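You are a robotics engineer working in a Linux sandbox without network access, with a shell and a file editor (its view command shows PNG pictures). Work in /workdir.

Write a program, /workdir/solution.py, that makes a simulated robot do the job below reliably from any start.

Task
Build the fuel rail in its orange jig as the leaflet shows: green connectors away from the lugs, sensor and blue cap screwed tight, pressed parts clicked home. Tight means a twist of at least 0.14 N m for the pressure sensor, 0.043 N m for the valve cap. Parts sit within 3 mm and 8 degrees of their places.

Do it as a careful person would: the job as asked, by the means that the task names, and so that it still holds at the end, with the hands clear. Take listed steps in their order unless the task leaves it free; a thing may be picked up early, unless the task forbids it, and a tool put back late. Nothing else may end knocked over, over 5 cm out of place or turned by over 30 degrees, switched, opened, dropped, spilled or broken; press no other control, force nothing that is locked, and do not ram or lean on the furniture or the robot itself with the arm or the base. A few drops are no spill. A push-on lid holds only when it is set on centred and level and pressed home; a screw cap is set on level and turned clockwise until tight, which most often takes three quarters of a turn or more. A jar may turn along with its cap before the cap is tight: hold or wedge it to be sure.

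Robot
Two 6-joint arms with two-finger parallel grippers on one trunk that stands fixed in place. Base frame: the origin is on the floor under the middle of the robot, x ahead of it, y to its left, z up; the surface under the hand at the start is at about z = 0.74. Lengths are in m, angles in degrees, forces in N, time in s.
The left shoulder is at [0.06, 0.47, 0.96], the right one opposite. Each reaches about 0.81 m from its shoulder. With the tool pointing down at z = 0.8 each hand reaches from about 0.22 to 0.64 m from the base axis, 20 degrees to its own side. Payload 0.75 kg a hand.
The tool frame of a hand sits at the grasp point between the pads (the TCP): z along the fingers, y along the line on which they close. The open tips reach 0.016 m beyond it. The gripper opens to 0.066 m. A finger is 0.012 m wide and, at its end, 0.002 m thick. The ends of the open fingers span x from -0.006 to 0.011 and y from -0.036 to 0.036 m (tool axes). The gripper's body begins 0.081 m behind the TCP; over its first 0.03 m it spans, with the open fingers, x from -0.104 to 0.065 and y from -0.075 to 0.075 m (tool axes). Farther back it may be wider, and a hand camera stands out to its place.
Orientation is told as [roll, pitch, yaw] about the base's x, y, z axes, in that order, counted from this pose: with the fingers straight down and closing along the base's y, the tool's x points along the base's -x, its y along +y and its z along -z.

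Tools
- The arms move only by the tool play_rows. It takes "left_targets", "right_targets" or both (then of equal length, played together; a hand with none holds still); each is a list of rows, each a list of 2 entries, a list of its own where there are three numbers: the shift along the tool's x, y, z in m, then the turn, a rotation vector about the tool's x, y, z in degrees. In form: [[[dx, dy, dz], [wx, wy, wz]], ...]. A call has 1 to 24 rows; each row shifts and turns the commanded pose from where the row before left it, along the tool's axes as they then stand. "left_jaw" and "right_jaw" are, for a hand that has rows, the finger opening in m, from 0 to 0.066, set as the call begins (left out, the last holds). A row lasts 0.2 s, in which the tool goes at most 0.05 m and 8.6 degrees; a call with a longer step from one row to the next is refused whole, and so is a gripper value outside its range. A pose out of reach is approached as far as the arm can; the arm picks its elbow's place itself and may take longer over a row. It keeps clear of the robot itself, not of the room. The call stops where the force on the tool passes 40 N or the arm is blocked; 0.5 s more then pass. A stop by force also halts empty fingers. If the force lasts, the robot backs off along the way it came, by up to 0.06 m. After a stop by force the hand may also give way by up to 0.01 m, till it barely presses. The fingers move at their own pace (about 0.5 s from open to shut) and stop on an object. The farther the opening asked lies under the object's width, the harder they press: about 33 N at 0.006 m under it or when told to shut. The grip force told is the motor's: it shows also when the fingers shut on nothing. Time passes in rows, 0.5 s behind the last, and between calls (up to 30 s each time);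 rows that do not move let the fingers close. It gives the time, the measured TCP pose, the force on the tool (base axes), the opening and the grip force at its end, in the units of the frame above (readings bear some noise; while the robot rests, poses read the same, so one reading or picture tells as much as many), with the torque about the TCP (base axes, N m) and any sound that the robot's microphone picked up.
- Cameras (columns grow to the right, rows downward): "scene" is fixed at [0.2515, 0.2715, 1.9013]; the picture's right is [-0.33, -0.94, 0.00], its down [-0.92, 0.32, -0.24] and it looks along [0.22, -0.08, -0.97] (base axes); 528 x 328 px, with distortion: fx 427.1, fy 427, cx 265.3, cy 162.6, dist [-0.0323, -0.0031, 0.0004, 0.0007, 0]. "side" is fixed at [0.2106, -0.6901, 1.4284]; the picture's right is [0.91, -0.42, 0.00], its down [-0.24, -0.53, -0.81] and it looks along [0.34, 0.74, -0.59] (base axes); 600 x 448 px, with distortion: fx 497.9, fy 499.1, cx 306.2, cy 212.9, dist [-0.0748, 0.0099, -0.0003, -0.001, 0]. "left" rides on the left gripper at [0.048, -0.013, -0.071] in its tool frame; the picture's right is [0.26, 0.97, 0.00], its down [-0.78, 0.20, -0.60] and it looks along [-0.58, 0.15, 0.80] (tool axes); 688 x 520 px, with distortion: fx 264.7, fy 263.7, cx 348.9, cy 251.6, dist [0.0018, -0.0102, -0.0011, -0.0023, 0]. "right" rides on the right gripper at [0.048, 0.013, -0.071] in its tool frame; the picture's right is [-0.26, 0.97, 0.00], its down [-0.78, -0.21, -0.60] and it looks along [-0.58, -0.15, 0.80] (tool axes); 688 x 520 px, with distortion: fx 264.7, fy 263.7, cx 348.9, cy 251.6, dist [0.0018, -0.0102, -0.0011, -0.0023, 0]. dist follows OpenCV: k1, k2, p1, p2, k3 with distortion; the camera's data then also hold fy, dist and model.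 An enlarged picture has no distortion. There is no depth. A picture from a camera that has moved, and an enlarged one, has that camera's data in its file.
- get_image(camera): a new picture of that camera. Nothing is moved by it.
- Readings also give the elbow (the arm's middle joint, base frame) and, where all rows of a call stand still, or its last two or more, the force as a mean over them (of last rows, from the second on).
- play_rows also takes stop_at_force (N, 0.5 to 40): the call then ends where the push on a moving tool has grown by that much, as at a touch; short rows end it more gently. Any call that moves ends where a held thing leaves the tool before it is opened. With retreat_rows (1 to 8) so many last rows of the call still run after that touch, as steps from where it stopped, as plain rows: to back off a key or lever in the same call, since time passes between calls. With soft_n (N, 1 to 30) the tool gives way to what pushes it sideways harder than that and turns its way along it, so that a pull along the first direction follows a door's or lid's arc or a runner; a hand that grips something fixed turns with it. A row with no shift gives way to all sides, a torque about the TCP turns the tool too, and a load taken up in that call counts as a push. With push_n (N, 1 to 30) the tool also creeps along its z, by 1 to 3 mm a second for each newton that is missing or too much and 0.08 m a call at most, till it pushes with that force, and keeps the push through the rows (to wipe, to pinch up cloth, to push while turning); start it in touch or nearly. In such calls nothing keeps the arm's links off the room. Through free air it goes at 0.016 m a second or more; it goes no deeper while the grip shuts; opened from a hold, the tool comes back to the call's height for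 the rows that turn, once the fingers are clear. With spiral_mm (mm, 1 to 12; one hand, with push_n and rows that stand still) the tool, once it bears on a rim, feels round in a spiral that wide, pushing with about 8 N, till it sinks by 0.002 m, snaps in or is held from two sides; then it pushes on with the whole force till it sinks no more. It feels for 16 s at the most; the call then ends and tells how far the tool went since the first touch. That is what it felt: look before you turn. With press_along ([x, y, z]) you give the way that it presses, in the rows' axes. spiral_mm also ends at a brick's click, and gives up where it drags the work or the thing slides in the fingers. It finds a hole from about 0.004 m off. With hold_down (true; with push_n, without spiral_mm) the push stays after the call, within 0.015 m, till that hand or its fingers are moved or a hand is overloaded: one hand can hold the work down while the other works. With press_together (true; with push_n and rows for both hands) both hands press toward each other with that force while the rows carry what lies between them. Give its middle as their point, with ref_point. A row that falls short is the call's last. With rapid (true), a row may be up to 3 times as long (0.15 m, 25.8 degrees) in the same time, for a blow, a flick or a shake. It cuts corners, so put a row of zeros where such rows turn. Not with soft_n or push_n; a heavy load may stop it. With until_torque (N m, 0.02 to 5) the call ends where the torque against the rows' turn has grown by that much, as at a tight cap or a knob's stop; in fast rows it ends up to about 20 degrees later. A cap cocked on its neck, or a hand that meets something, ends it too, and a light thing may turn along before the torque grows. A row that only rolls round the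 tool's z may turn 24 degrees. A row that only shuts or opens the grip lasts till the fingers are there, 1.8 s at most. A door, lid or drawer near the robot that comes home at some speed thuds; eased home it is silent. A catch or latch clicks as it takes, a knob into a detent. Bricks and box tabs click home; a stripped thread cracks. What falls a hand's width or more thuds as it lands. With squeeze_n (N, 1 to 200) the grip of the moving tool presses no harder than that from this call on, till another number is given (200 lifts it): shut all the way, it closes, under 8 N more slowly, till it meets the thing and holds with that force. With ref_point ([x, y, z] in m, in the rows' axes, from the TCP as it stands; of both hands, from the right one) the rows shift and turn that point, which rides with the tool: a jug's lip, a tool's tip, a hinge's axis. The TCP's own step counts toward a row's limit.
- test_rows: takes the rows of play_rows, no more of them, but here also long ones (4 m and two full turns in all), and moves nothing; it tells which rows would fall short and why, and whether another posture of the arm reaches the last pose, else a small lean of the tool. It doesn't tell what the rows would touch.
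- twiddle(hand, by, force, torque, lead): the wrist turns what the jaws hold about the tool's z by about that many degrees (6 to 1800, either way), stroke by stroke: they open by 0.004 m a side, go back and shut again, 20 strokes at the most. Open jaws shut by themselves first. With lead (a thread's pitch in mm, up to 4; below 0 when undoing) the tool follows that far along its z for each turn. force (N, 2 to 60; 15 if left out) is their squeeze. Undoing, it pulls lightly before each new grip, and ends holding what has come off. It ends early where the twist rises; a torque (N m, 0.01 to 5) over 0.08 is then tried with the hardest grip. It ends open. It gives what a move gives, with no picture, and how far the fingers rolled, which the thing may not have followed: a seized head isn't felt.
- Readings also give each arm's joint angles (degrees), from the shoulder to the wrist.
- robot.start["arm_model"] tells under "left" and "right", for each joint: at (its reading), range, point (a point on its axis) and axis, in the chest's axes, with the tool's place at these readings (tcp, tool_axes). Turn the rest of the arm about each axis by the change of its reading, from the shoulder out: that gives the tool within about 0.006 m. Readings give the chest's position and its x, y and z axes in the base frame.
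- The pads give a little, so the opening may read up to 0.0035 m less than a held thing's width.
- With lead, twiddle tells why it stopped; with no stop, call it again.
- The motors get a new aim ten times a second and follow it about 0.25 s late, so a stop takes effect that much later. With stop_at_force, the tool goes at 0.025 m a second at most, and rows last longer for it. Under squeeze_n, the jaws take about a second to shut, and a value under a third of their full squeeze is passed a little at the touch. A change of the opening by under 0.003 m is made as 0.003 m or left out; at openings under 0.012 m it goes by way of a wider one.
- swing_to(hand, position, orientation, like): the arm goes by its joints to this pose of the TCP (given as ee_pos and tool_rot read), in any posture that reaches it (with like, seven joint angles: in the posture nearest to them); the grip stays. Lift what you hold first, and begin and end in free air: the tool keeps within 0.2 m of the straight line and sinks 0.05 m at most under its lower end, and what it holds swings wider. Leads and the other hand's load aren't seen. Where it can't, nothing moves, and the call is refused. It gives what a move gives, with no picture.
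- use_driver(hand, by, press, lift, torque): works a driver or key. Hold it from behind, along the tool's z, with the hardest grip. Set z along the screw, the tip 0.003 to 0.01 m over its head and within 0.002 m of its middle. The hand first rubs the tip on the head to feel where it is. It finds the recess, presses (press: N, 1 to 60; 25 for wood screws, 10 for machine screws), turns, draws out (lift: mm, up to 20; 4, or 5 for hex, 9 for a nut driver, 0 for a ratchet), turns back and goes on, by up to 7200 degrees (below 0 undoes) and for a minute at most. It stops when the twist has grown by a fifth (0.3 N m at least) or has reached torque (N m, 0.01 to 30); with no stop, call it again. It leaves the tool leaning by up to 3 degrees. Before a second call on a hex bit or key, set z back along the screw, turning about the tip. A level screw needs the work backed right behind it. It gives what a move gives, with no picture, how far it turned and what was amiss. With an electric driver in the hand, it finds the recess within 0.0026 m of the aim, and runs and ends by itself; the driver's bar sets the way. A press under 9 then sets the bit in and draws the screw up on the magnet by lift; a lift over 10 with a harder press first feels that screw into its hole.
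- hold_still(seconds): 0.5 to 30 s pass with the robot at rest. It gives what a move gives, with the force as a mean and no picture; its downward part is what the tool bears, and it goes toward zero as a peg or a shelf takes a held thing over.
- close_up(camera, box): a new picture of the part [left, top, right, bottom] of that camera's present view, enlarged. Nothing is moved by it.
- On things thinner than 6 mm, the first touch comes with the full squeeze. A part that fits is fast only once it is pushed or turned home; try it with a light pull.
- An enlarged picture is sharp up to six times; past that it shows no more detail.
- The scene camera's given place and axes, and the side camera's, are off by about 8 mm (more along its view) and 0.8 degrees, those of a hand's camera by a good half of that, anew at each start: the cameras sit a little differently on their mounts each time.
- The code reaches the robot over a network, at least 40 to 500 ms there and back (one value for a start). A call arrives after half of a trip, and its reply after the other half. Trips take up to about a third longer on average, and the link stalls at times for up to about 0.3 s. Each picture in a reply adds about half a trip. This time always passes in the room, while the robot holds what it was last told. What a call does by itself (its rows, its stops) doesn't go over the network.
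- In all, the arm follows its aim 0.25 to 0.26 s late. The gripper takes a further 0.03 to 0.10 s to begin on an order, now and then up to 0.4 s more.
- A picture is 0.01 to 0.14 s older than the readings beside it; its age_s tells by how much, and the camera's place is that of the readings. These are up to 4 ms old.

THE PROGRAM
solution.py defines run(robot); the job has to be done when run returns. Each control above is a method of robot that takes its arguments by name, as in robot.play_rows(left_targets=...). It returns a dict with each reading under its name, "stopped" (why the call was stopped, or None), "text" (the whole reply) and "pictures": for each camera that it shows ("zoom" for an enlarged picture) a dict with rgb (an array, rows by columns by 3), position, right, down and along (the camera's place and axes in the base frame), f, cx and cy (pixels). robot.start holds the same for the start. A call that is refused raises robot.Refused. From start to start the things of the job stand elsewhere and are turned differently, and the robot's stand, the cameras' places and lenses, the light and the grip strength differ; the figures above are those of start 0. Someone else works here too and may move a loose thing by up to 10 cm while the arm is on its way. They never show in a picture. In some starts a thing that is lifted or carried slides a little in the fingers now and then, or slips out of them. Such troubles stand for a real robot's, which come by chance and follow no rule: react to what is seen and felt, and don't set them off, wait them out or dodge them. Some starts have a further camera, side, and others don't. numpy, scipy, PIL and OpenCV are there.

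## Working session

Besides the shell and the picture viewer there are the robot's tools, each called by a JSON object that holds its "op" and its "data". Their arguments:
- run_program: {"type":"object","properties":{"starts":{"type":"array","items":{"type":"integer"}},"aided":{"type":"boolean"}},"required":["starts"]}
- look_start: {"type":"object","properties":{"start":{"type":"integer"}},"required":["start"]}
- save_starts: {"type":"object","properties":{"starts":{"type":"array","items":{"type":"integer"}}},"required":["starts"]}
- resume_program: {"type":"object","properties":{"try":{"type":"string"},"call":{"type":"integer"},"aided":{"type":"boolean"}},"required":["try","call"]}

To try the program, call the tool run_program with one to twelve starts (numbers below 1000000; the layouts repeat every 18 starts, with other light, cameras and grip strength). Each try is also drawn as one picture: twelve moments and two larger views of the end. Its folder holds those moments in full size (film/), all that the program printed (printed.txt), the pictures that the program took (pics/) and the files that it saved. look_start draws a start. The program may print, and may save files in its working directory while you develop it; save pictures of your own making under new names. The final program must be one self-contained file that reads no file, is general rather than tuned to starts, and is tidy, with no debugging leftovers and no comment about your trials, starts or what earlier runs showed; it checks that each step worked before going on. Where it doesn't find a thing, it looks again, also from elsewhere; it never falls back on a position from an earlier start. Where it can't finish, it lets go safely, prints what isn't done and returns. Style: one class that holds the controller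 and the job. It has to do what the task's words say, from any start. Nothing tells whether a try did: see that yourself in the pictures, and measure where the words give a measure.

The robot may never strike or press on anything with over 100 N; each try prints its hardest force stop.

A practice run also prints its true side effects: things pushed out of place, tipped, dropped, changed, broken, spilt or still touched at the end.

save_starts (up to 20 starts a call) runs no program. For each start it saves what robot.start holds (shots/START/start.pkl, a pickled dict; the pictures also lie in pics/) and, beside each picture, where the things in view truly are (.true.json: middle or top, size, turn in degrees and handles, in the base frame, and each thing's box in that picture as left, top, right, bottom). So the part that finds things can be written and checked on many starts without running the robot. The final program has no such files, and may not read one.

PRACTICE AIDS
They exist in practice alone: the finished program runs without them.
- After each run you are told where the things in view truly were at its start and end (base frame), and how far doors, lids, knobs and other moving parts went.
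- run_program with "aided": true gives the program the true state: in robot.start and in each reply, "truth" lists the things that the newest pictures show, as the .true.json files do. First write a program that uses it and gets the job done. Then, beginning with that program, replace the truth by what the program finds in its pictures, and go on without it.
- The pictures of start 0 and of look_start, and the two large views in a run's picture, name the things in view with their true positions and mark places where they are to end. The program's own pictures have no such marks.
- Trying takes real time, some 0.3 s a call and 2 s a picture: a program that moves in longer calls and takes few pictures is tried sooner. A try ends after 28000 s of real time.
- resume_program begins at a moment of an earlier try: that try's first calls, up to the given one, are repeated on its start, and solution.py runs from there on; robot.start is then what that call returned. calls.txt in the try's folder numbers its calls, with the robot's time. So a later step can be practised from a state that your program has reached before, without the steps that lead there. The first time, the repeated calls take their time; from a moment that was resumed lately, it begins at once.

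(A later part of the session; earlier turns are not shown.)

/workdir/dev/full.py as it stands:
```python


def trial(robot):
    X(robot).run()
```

```bash
cd /workdir; wc -l src/*.py tmp/sim.py dev/harness.py dev/common.py dev/full.py; cat src/a_base.py src/b_shapes.py
```

```text
   160 src/a_base.py
   332 src/b_shapes.py
   288 src/c_vision.py
   416 src/d_control.py
    64 src/e_setup.py
   184 src/f_find.py
   218 src/g_handle.py
   349 src/h_fit.py
    96 tmp/sim.py
   121 dev/harness.py
   146 dev/common.py
     4 dev/full.py
  2378 total
"""Builds the fuel rail in its jig.

The hand cameras do all the seeing: drawings of the parts are fitted to the edges in their pictures.
The jig serves as the gauge that both arms are calibrated against, and as the frame of the work:
x runs along the rail to the inlet, y towards the lugs, z up from the table.
Lengths are in mm, angles in radians unless named as degrees; a pose is a 4 x 4 matrix.
"""
from contextlib import contextmanager, suppress
from functools import cache
from itertools import product
from types import SimpleNamespace as Record

import cv2
import numpy as np
from scipy.spatial import ConvexHull
from scipy.spatial.transform import Rotation

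DEG = np.pi / 180


# ---------------------------------------------------------------- poses

def unit(v):
    return v / np.maximum(np.linalg.norm(v, axis=-1, keepdims=True), 1e-12)


def shift(x=0.0, y=0.0, z=0.0):
    """A pure translation, or a stack of them."""
    offset = np.stack(np.broadcast_arrays(x, y, z), -1)
    pose = np.broadcast_to(np.eye(4), offset.shape[:-1] + (4, 4)).copy()
    pose[..., :3, 3] = offset
    return pose


def turn(axis, angle):
    """A rotation about axis 'x', 'y' or 'z', or a stack of them."""
    i, j = {'x': (1, 2), 'y': (2, 0), 'z': (0, 1)}[axis]
    pose = np.broadcast_to(np.eye(4), np.shape(angle) + (4, 4)).copy()
    pose[..., i, i] = pose[..., j, j] = np.cos(angle)
    pose[..., j, i] = np.sin(angle)
    pose[..., i, j] = -pose[..., j, i]
    return pose


def frame(rotation, position):
    pose = np.eye(4)
    pose[:3, :3], pose[:3, 3] = rotation, position
    return pose


def inverse(pose):
    return np.linalg.inv(pose)


def nudge(step):
    """The pose that a shift and a rotation vector (six numbers) stand for."""
    return frame(Rotation.from_rotvec(step[3:]).as_matrix(), step[:3])


def difference(a, b):
    """The shift and rotation vector that lead from pose a to pose b, in the axes of a."""
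    step = inverse(a) @ b
    return np.r_[step[:3, 3], Rotation.from_matrix(step[:3, :3]).as_rotvec()]


def carried(pose, points):
    return np.asarray(points) @ pose[:3, :3].T + pose[:3, 3]


def adjoint(pose):
    """Takes a small motion given in the frame `pose` to the frame that `pose` is given in."""
    rotation = pose[:3, :3]
    return np.block([[rotation, np.cross(pose[:3, 3], rotation.T).T], [np.zeros((3, 3)), rotation]])


def scatter(lengths, degrees):
    """The covariance of a pose with these standard deviations along and about its axes."""
    return np.diag(np.r_[np.broadcast_to(lengths, 3), np.broadcast_to(degrees, 3) * DEG] ** 2)


def slant(pose):
    """The angle between the z axis of a pose and the vertical."""
    return np.arccos(np.clip(pose[..., 2, 2], -1, 1))


SPINS = turn('z', np.arange(24) * 15 * DEG)


# ---------------------------------------------------------------- the arm

SIDES = {'left': -1.0, 'right': 1.0}
TABLE_HEIGHT = 740.0
UPPER_ARM, FOREARM, HAND = np.array([60.0, 0.0, 300.0]), 300.0, 199.7
CRANK = np.arctan2(UPPER_ARM[0], UPPER_ARM[2])
LEAST_BEND = 26 * DEG
JOINT_LIMITS = np.array([[-150, -60, 33, -150, 12, -168], [150, 67, 150, 150, 122, 168]]) * DEG
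JOINT_STIFFNESS = np.array([150, 260, 380, 58, 130, 10]) * 1000.0
SHOULDER_LIFTS = 8.9
FINGERS_DOWN = np.diag([-1.0, 1.0, -1.0])


def links(side, q):
    """The frames of the six joints and of the tool, seen from the shoulder."""
    waist = turn('z', side * q[0])
    shoulder = waist @ turn('y', q[1])
    elbow = shoulder @ shift(*UPPER_ARM) @ turn('y', q[2])
    forearm = elbow @ shift(z=FOREARM) @ turn('z', side * q[3])
    wrist = forearm @ turn('y', q[4])
    flange = wrist @ turn('z', side * q[5])
    return np.array([waist, shoulder, elbow, forearm, wrist, flange, flange @ shift(z=HAND)])


def joint_axes(side, frames):
    return frames[np.arange(6), :3, [2, 1, 1, 2, 1, 2]] * np.array([side, 1, 1, side, 1, side])[:, None]


def jacobian(side, frames, point):
    """How a point that rides with the tool moves and turns with each joint."""
    axes = joint_axes(side, frames)
    return np.vstack([np.cross(axes, point - frames[:6, :3, 3]).T, axes.T])


def weight_torques(side, q):
    """The torque, in N m, that the arm's own weight puts on each joint."""
    frames = links(side, q)
    axes, torques = joint_axes(side, frames), np.zeros(6)
    for link, mass, centre in ((1, 0.8, (42, 0, 210)), (2, 0.7, (0, 0, 150)), (5, 0.6, (-15, 0, 80))):
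        levers = carried(frames[link], centre) - frames[:link + 1, :3, 3]
        torques[:link + 1] += (axes[:link + 1] * np.cross(levers, [0, 0, -0.00981 * mass])).sum(1)
    return torques


def shoulder_load(q, weight):
    """The torque, in N m, on the shoulder from the arm's own weight and from one in the hand."""
    _, shoulder, elbow, forearm, wrist, _ = np.moveaxis(q, -1, 0)
    dip = shoulder + elbow
    hand = np.cos(wrist) * np.sin(dip) + np.sin(wrist) * np.cos(forearm) * np.cos(dip)
    return ((5.58 + 0.306 * weight) * np.sin(shoulder + CRANK) + (2.8 + 0.3 * weight) * np.sin(dip) +
            (0.47 + 0.21 * weight) * hand)


def joints_for(side, poses):
    """Joint angles for tool poses seen from the shoulder, and whether the arm is long enough."""
    wrist = poses[..., :3, 3] - HAND * poses[..., :3, 2]
    radius, upper = np.hypot(wrist[..., 0], wrist[..., 1]), np.linalg.norm(UPPER_ARM)
    cosine = (radius ** 2 + wrist[..., 2] ** 2 - upper ** 2 - FOREARM ** 2) / (2 * upper * FOREARM)
    bend = np.arccos(np.clip(cosine, -1, np.cos(LEAST_BEND)))
    rise = np.arctan2(radius, wrist[..., 2]) - np.arctan2(FOREARM * np.sin(bend), upper + FOREARM * np.cos(bend))
    heading = np.arctan2(wrist[..., 1], wrist[..., 0])
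    rest = turn('y', -rise - bend) @ turn('z', -heading) @ poses
    q = [side * heading, rise - CRANK, bend + CRANK, side * np.arctan2(rest[..., 1, 2], rest[..., 0, 2]),
         slant(rest), side * np.arctan2(rest[..., 2, 1], -rest[..., 2, 0])]
    return np.stack(q, -1), cosine <= np.cos(LEAST_BEND)


def strain(q):
    """How near to its limits an arm is; with the elbow stretched, friction also reads as a large force."""
    _, _, elbow, forearm, wrist, roll = np.moveaxis(q / DEG, -1, 0)
    return (np.maximum(56 - elbow, 0) / 12) ** 2 + (forearm / 100) ** 2 + (roll / 160) ** 6 + \
        (np.maximum(abs(wrist - 68) - 38, 0) / 17) ** 2


# ---------------------------------------------------------------- drawings

METAL, PALE, BLACK, ORANGE, RED, AMBER, YELLOW, BRASS, GREEN, BLUE = range(10)
BACKDROP = -1


def solid(corners, paint, step=3.0, foot=False):
    """A convex piece. Each crease sample holds: point, tangent, and for both faces normal, way in and paint."""
    corners = np.array(corners, float)
    hull = ConvexHull(corners)
    normals, middles = hull.equations[:, :3], corners[hull.simplices].mean(1)
    creases = []
    for a, neighbours in enumerate(hull.neighbors):
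        for k, b in enumerate(neighbours):
            start, end = corners[np.delete(hull.simplices[a], k)]
            on_floor = max(start[2], end[2]) < corners[:, 2].min() + 1e-6
            if b < a or normals[a] @ normals[b] > 0.999 or (on_floor and not foot):
                continue
            count, tangent = round(np.linalg.norm(end - start) / step), unit(end - start)
            ways = [unit(way - tangent * (way @ tangent)) for way in middles[[a, b]] - start]
            creases += [np.r_[start + (i + 0.5) / count * (end - start), tangent, normals[a], normals[b],
                              ways[0], ways[1], paint, paint] for i in range(count)]
    planes = np.unique(hull.equations.round(6), axis=0)
    return Record(creases=creases, bands=[], cones=[], planes=[planes], hulls=[corners])


def turned(profile, x=0.0, y=0.0, step=2.0, opaque=True):
    """A round piece from its profile of (radius, height[, paint from here on]), drawn up the outside."""
    knots = np.array([knot[:2] for knot in profile], float)
    paints = []
    for knot in profile:
        paints.append(knot[2] if len(knot) > 2 else paints[-1])
    ways = unit(np.diff(knots, axis=0))
    creases, bands, cones, hulls = [], [], [], []
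    for k in range(1, len(knots) - 1):
        (radius, z), before, after = knots[k], ways[k - 1], ways[k]
        count = max(10, int(2 * np.pi * radius / step))
        for angle in (np.arange(count) + 0.37 * k) * 2 * np.pi / count:
            c, s = np.cos(angle), np.sin(angle)
            flat = np.array([(before[1], -before[0]), (after[1], -after[0]), -before, after])
            creases.append(np.r_[x + radius * c, y + radius * s, z, -s, c, 0,
                                 (flat[:, [0, 0, 1]] * [c, s, 1]).ravel(), paints[k - 1], paints[k]])
    around = np.arange(12) * np.pi / 6
    for low, high, way, paint in zip(knots, knots[1:], ways, paints):
        count = int(np.linalg.norm(high - low) / step * 1.5 + 0.3) if way[1] > 0.3 else 0
        bands += [np.r_[x, y, low + (i + 0.5) / count * (high - low), way, paint] for i in range(count)]
        cones.append(np.r_[x, y, low, high - low])
        if way[1] > 0.3:
            rims = [np.c_[x + r * np.cos(around), y + r * np.sin(around), np.full(12, z)]
                    for r, z in np.linspace(low, high, 2 + int(abs(high - low)[0] / 1.5))]
            hulls += [np.vstack(pair) for pair in zip(rims, rims[1:])]
    return Record(creases=creases, bands=bands, cones=cones * opaque, planes=[], hulls=hulls * opaque)


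def bulk(corners):
    """A piece that is only in the way; its edges aren't looked for."""
    return Record(creases=[], bands=[], cones=[], planes=[], hulls=[np.array(corners, float)])


def block(x0, x1, y0, y1, z0, z1, chamfer=0.0):
    corners = []
    for x, dx in ((x0, chamfer), (x1, -chamfer)):
        for y, dy in ((y0, chamfer), (y1, -chamfer)):
            corners += [(u, v, z) for u, v in ((x + dx, y), (x, y + dy)) for z in (z0, z1 - chamfer)]
            corners.append((x + dx, y + dy, z1))
    return np.unique(corners, axis=0)


def plate(x, y, half_x, half_y, radius, z0, z1):
    return [(x + sx * (half_x - radius + radius * np.cos(a)), y + sy * (half_y - radius + radius * np.sin(a)), z)
            for sx in (1, -1) for sy in (1, -1) for a in np.arange(4) * np.pi / 6 for z in (z0, z1)]


def hexagon(x, y, flats, z0, z1, phase=0.0):
    return [(x + flats / 3 ** 0.5 * np.cos(a), y + flats / 3 ** 0.5 * np.sin(a), z)
            for a in np.arange(6) * np.pi / 3 + phase for z in (z0, z1)]


def drawing(*pieces):
    """Pieces joined to one drawing."""
    def stack(name, width):
        return np.array([row for piece in pieces for row in getattr(piece, name)]).reshape(-1, width)

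    planes = [group for piece in pieces for group in piece.planes]
    hulls = [hull for piece in pieces for hull in piece.hulls]
    corners = np.vstack(hulls)
    middle = (corners.min(0) + corners.max(0)) / 2
    return Record(creases=stack('creases', 20), bands=stack('bands', 7), cones=stack('cones', 6),
                  planes=np.vstack(planes + [np.zeros((0, 4))]), firsts=np.cumsum([0] + list(map(len, planes)))[:-1],
                  hulls=hulls, corners=corners, skin=np.vstack([corners, stack('creases', 20)[::4, :3]]), middle=middle,
                  radius=np.linalg.norm(corners - middle, axis=1).max())


def distance_from(hulls, points):
    """About how far points lie outside a set of convex hulls."""
    return np.min([(points @ planes[:, :3].T + planes[:, 3]).max(-1)
                   for planes in (np.unique(ConvexHull(hull).equations.round(4), axis=0) for hull in hulls)], axis=0)


def hidden(shape, points, eye):
    """Which points the drawing hides from the eye."""
    sight, covered = eye - points, np.zeros(len(points), bool)
    if len(shape.planes):
        slope = sight @ shape.planes[:, :3].T
        entering = slope < -1e-9
        crossing = -(points @ shape.planes[:, :3].T + shape.planes[:, 3]) / np.where(abs(slope) < 1e-9, 1e-9, slope)
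        enter = np.maximum.reduceat(np.where(entering, crossing, 0), shape.firsts, 1)
        leave = np.minimum.reduceat(np.where(entering, 1, crossing), shape.firsts, 1)
        covered |= (np.maximum(enter, 0) < np.minimum(leave, 1)).any(1)
    if len(shape.cones):
        x, y, r, z, dr, dz = shape.cones.T
        climb = np.where(abs(sight[:, 2:]) < 1e-4, 1e-4, sight[:, 2:])
        t0, dt = (z - points[:, 2:]) / climb, dz / climb
        ax, ay = points[:, :1] + t0 * sight[:, :1] - x, points[:, 1:2] + t0 * sight[:, 1:2] - y
        bx, by = dt * sight[:, :1], dt * sight[:, 1:2]
        a, b = bx * bx + by * by - dr * dr + 1e-12, ax * bx + ay * by - r * dr
        square = b * b - a * (ax * ax + ay * ay - r * r)
        for sign in (1, -1):
            s = (sign * np.sqrt(np.maximum(square, 0)) - b) / a
            covered |= ((square > 0) & (s >= 0) & (s <= 1) & (t0 + s * dt > 0) & (t0 + s * dt < 1)).any(1)
    return covered


def outline(shape, eye):
    """The edges facing the eye, as rows of point, tangent, way across, outward way, paint before and after."""
    c = shape.creases
    sight = unit(eye - c[:, :3])
    first, second = (c[:, 6:9] * sight).sum(1) > 0.02, (c[:, 9:12] * sight).sum(1) > 0.02
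    across = c[:, 15:18] * second[:, None] - c[:, 12:15] * first[:, None]
    across[second & ~first] *= -1
    rows = [np.c_[c[:, :6], across, unit(c[:, 6:9] + c[:, 9:12]), np.where(first, c[:, 18], c[:, 19]),
                  np.where(first & second, c[:, 19], BACKDROP)][first | second]]
    x, y, r, z, dr, dz, paint = shape.bands.T
    grazing = (r - dr / dz * (z - eye[2])) / np.maximum(np.hypot(eye[0] - x, eye[1] - y), 1e-6)
    for sign in (1, -1):
        angle = np.arctan2(eye[1] - y, eye[0] - x) + sign * np.arccos(np.clip(grazing, -1, 1))
        cos, sin = np.cos(angle), np.sin(angle)
        normal = np.c_[dz * cos, dz * sin, -dr]
        rows.append(np.c_[x + r * cos, y + r * sin, z, dr * cos, dr * sin, dz, normal, normal,
                          paint, np.full(len(x), BACKDROP)][abs(grazing) < 0.97])
    return np.vstack(rows)


# ---------------------------------------------------------------- the things of the job

RAIL_SEAT = shift(z=26.0)
HOLDER_X, HOLDER_Y, HOLDER_TOP = 290.0, 65.0, 20.0
HOLDER_HOLES = [(side * HOLDER_X, HOLDER_Y + (k - 1.5) * 58, radius)
                for side, radii in ((-1, [7.1] * 4), (1, [6.6, 6.2, 5.5, 5.5])) for k, radius in enumerate(radii)]
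CUPS, LUG_HOLE = (-139.5, -46.5, 46.5, 139.5), 26.0
ORANGE_BLOCKS = [(-18, 18, -22, 22)] + [box for s in (1, -1) for box in (
    (93 * s - 14, 93 * s + 14, -12, 41), (165 * s - 18, 165 * s + 18, -22, 22))]


def fixture_drawing():
    """The jig and the two strips of holes beside it."""
    pieces = [solid(plate(0, 9, 215, 49, 6, 0, 8), PALE, 8)]
    pieces += [solid(block(*box, 8, 26, 2.7), ORANGE, 5, foot=True) for box in ORANGE_BLOCKS]
    for s in (1, -1):
        cheek = ((12.5, 26), (22, 26), (22, 39), (15.5, 39), (12.5, 34.2))
        pieces += [solid([(165 * s + x, side * y, z) for x in (-12, 12) for y, z in cheek], ORANGE, 4)
                   for side in (1, -1)]
        stop = ((190.5, 8), (200, 8), (200, 39), (193.5, 39), (190.5, 34.2))
        pieces.append(solid([(s * x, y, z) for y in (-14, 14) for x, z in stop], ORANGE, 4, foot=True))
        pieces.append(solid(plate(s * HOLDER_X, HOLDER_Y, 26, 122, 7, 0, 6), PALE, 9))
        pieces.append(solid(plate(s * HOLDER_X, HOLDER_Y, 15, 102.6, 1.5, 6, HOLDER_TOP), PALE, 9))
        pieces += [bulk(hexagon(206.5 * s, 9 + y, 10, 8, 13)) for y in (-40, 40)]
        pieces += [bulk(hexagon(s * HOLDER_X + x, HOLDER_Y + y, 10, 6, 11)) for x in (-17, 17) for y in (-112, 112)]
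    pieces += [turned([(r + 1, HOLDER_TOP, PALE), (r, HOLDER_TOP), (r - 0.1, HOLDER_TOP - 1)], x, y, opaque=False)
               for x, y, r in HOLDER_HOLES]
    return drawing(*pieces)


def rail_drawing():
    def boss(x, radius, top, mouth, bore):
        return turned([(radius + 1, 18, METAL), (radius, 18), (radius, top - 0.6), (radius - 0.6, top),
                       (mouth, top), (bore, top - mouth + bore), (bore, 18)], x, step=2.5)

    pieces = [solid(block(-190, 190, -12, 12, 0, 18, 2.8), METAL, 5)]
    pieces += [boss(x, 10.1, 32, 8.5, 6.9) for x in CUPS] + [boss(0, 11, 28, 7.4, 6.1), boss(93, 9.4, 28, 7.2, 5.8)]
    for x in (-93, 93):
        pieces.append(solid(plate(x, 22, 12, 17, 3, 0, 10), METAL))
        pieces.append(turned([(7.2, 10, METAL), (6.2, 10), (5.2, 9), (5.2, 8)], x, LUG_HOLE, opaque=False))
    pieces.append(turned([(4, 18, METAL), (4, 41.2), (5.2, 42.4), (4, 43.6), (4, 56.5), (3, 58), (0, 58)], 179))
    pieces.append(solid(hexagon(-93, 0, 13, 18, 27, 30 * DEG), BRASS, foot=True))
    pieces.append(turned([(3.9, 27, BRASS), (3.9, 35.2), (3.1, 36), (0, 36)], -93))
    return drawing(*pieces)


def injector_drawing():
    """O-ring end at the origin, connector towards -y."""
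    half = block(-8, 8, -6.05, 6.05, 0, 11.05, 1.85)
    connector = carried(shift(z=34.3) @ turn('x', 114.3 * DEG) @ shift(z=16.5), np.vstack([half, -half]))
    body = [(0, 0, METAL), (5.2, 0), (6.6, 1.8), (6.6, 3.6, BLUE), (6.6, 5.6, METAL), (6.6, 11, BLACK), (8.35, 11),
            (8.35, 45), (7.8, 45, METAL), (7.8, 55), (4.7, 55), (4.7, 77.1), (3.5, 78.3), (0, 78.3)]
    return drawing(turned(body), solid(connector, GREEN, 2, foot=True))


def sensor_drawing():
    top = [(8.5, 20.2, BRASS), (8.5, 21.6), (10.85, 21.6), (10.85, 25.7), (9.05, 27.5), (8.3, 27.5, BLACK), (8.3, 44),
           (7.3, 45), (0, 45)]
    return drawing(turned([(0, 0, BRASS), (4.55, 0), (5.55, 1.9), (5.55, 9.8)]), turned(top),
                   solid(hexagon(0, 0, 24, 10.7, 19.3) + hexagon(0, 0, 22.2, 9.8, 20.2), BRASS, 2, foot=True))


def cap_drawing(radius, height, bore, paint):
    return drawing(turned([(bore, 3, paint), (bore, 0.4), (radius, 0.4), (radius, height - 1), (radius - 1, height),
                           (0, height)], step=1.5))


FIXTURE = fixture_drawing()
DRAWINGS = {
    'rail': rail_drawing(),
    'injector': injector_drawing(),
    'sensor': sensor_drawing(),
    'ring': drawing(turned([(5.2, 1.5, AMBER), (5.2, 0.5), (10.5, 0.5), (10.5, 9.5), (10, 10), (6.2, 10), (5.2, 9),
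                            (5.2, 1.5)], step=1.5)),
    'nozzle cap': cap_drawing(7.4, 18, 5.2, YELLOW),
    'inlet cap': cap_drawing(7.45, 18, 5.0, RED),
    'valve cap': cap_drawing(7.15, 16, 4.6, BLUE),
    'bush': drawing(turned([(0, 0, BLACK), (3.9, 0), (4.9, 1.2), (4.9, 8), (8.9, 8), (8.9, 21.4), (8.2, 22.1),
                            (0, 22.1)], step=1.5)),
    'damper': drawing(turned([(0, 0, METAL), (4.9, 0), (5.5, 1), (5.5, 14), (16, 14), (16, 27), (12, 32), (0, 32)])),
}

# What gives a part away: a paint, where on the part it is, its least area, and the (tilt, spin) degrees it rests in.
ANY_WAY = ((0, 0), (90, 0), (180, 0))
MARKS = {
    'rail': (BRASS, (-93, 0, 27), 30, ((0, 0),)),
    'injector': (GREEN, (0, -17, 26), 60, ((80, 0), (94, 0), (80, 180), (94, 180), (88, -40), (88, -140))),
    'sensor': (BRASS, (0, 0, 15), 120, ((88, 0), (100, 0), (88, 30), (100, 30), (0, 0), (180, 0))),
    'ring': (AMBER, (0, 0, 6), 90, ((0, 0), (90, 0))),
    'nozzle cap': (YELLOW, (0, 0, 9), 80, ANY_WAY),
    'inlet cap': (RED, (0, 0, 9), 80, ANY_WAY),
    'valve cap': (BLUE, (0, 0, 8), 70, ANY_WAY),
    'bush': (BLACK, (0, 0, 13), 110, ANY_WAY),
    'damper': (METAL, (0, 0, 19), 150, ANY_WAY),
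}

# Sections of a finger in the tool frame: z, x from, x to, inner face beyond half the opening, thickness.
FINGER = np.array([(15.8, -1.5, 8.5, 0.1, 1.6), (-24.6, -15.7, 16.4, 3.9, 15.6), (-45, -27, 28, 5, 23),
                   (-66, -31, 31, 5, 23)])
TIP, PAD_X = FINGER[0, 0], 3.5
HAND_BLOCKS = [(-42, 42, -75, 75, -125, -72), (-104, -30, -26, 26, -135, -81), (30, 66, -28, 28, -95, -62),
               (-36, 36, -36, 36, -235, -120)]


def finger_corners(side, opening, sections=FINGER):
    return np.array([(x, side * (opening / 2 + inner + depth), z) for z, x0, x1, inner, thickness in sections
                     for x in (x0, x1) for depth in (0, thickness)])


def fingertip_drawing(opening):
    """The front part of both fingers, with the window in their inner faces."""
    pieces = []
    for side in (1, -1):
        pieces.append(solid(finger_corners(side, opening, FINGER[:2]), BLACK, 1.0))
        apex = np.array([3.0, side * (opening / 2 + 2.1), -5.7])
        window = []
        for x in (6.8, -6.1):
            way = np.array([x, side * (opening / 2 + 3.85), -24.6]) - apex
            window += [np.r_[apex + t * way, unit(way), 0, -side, 0, 0, -side, 0, -1, 0, 0, 1, 0, 0, BLACK, BLACK]
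                       for t in np.linspace(0.05, 0.95, 18)]
        pieces.append(Record(creases=window, bands=[], cones=[], planes=[], hulls=[]))
    return drawing(*pieces)


def skin(x0, x1, y0, y1, z0, z1, step):
    """Points on the faces of a box."""
    grid = np.stack(np.meshgrid(*[np.linspace(a, b, int(np.ceil((b - a) / step)) + 1)
                                  for a, b in ((x0, x1), (y0, y1), (z0, z1))]), -1).reshape(-1, 3)
    return grid[((grid == (x0, y0, z0)) | (grid == (x1, y1, z1))).any(1)]


def finger_skin():
    """Points on the finger at +y of a shut hand."""
    layers = []
    for z in np.r_[np.arange(TIP, -10, -2.5), np.arange(-12, -67, -6)]:
        x0, x1, inner, thickness = [np.interp(-z, -FINGER[:, 0], column) for column in FINGER.T[1:]]
        layers.append(skin(x0, x1, inner, inner + thickness, z, z, 4 if z > -10 else 8))
    return np.vstack(layers)


FINGER_SKIN = finger_skin()
HAND_SKIN = np.vstack([skin(*box, 16) for box in HAND_BLOCKS])


def fingers(opening):
    return np.vstack([(FINGER_SKIN + [0, opening / 2, 0]) * [1, side, 1] for side in (1, -1)])


def hand_hulls(opening):
    return [block(*box) for box in HAND_BLOCKS] + [finger_corners(side, opening, FINGER[k:k + 2])
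                                                   for side in (1, -1) for k in range(len(FINGER) - 1)]


# Where a part may be gripped: the height on its axis, its width there, the end that is held, and the drawback.
TOP, FOOT = 0, 1
HOLDS = {
    'rail': ((26, 22, TOP, 0),),
    'injector': ((50.5, 15.6, TOP, 0), (12.5, 16.7, FOOT, 0), (61, 9.4, TOP, 3)),
    'sensor': ((35, 16.6, TOP, 0), (15, 27.7, FOOT, 0), (2, 11.1, FOOT, 0.5)),
    'ring': ((6.3, 21, TOP, 0),),
    'nozzle cap': ((10, 14.8, TOP, 0), (16, 14.8, TOP, 1), (2, 14.8, FOOT, 1)),
    'inlet cap': ((10, 14.9, TOP, 0), (16, 14.9, TOP, 1), (2, 14.9, FOOT, 1)),
    'valve cap': ((9, 14.3, TOP, 0), (14.5, 14.3, TOP, 1), (1.5, 14.3, FOOT, 1)),
    'bush': ((16.5, 17.8, TOP, 0), (20.3, 17.8, TOP, 1), (-0.3, 9.8, FOOT, 0), (5.5, 9.8, FOOT, 0)),
    'damper': ((21, 32, TOP, 0), (3, 11, FOOT, 0)),
}
# How deep in the hand the held spot lies, how much wider than the part the fingers come down, and the drawback.
BITES = ((11.3, 9, 0), (13.8, 5.5, 1))


@cache
def grasps_of(kind):
    """Every way to hold a part that keeps the fingers off the rest of it; the poses are the part's in the tool frame."""
    shape, rows = DRAWINGS[kind], []
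    near = [hull for hull in shape.hulls if abs(hull[:, 0]).min() < 40 or np.ptp(hull[:, 0]) > 80]
    leans = np.arange(-50, 51, 5) if kind == 'rail' else np.arange(-170, 181, 10)
    for (height, width, end, drawback), (depth, gap, shallow) in product(HOLDS[kind], BITES):
        points = np.vstack([fingers(width + 2), fingers(width + gap)])
        points = points[points[:, 2] > -30]
        for lean in leans * DEG:
            poses = shift(PAD_X, 0, depth) @ turn('y', lean) @ turn('x', np.pi) @ SPINS @ shift(z=-height)
            tried = poses if kind in ('rail', 'injector') else poses[:1]
            free = distance_from(near, (points - tried[:, None, :3, 3]) @ tried[:, :3, :3]).min(1) > 0.2
            rows += [(pose, (width, width + gap), width, width + gap, end, lean, drawback + shallow)
                     for pose in poses[np.broadcast_to(free, len(poses))]]
    names = ('poses', 'spans', 'widths', 'openings', 'ends', 'leans', 'drawbacks')
    return Record(**dict(zip(names, map(np.array, zip(*rows)))))
```

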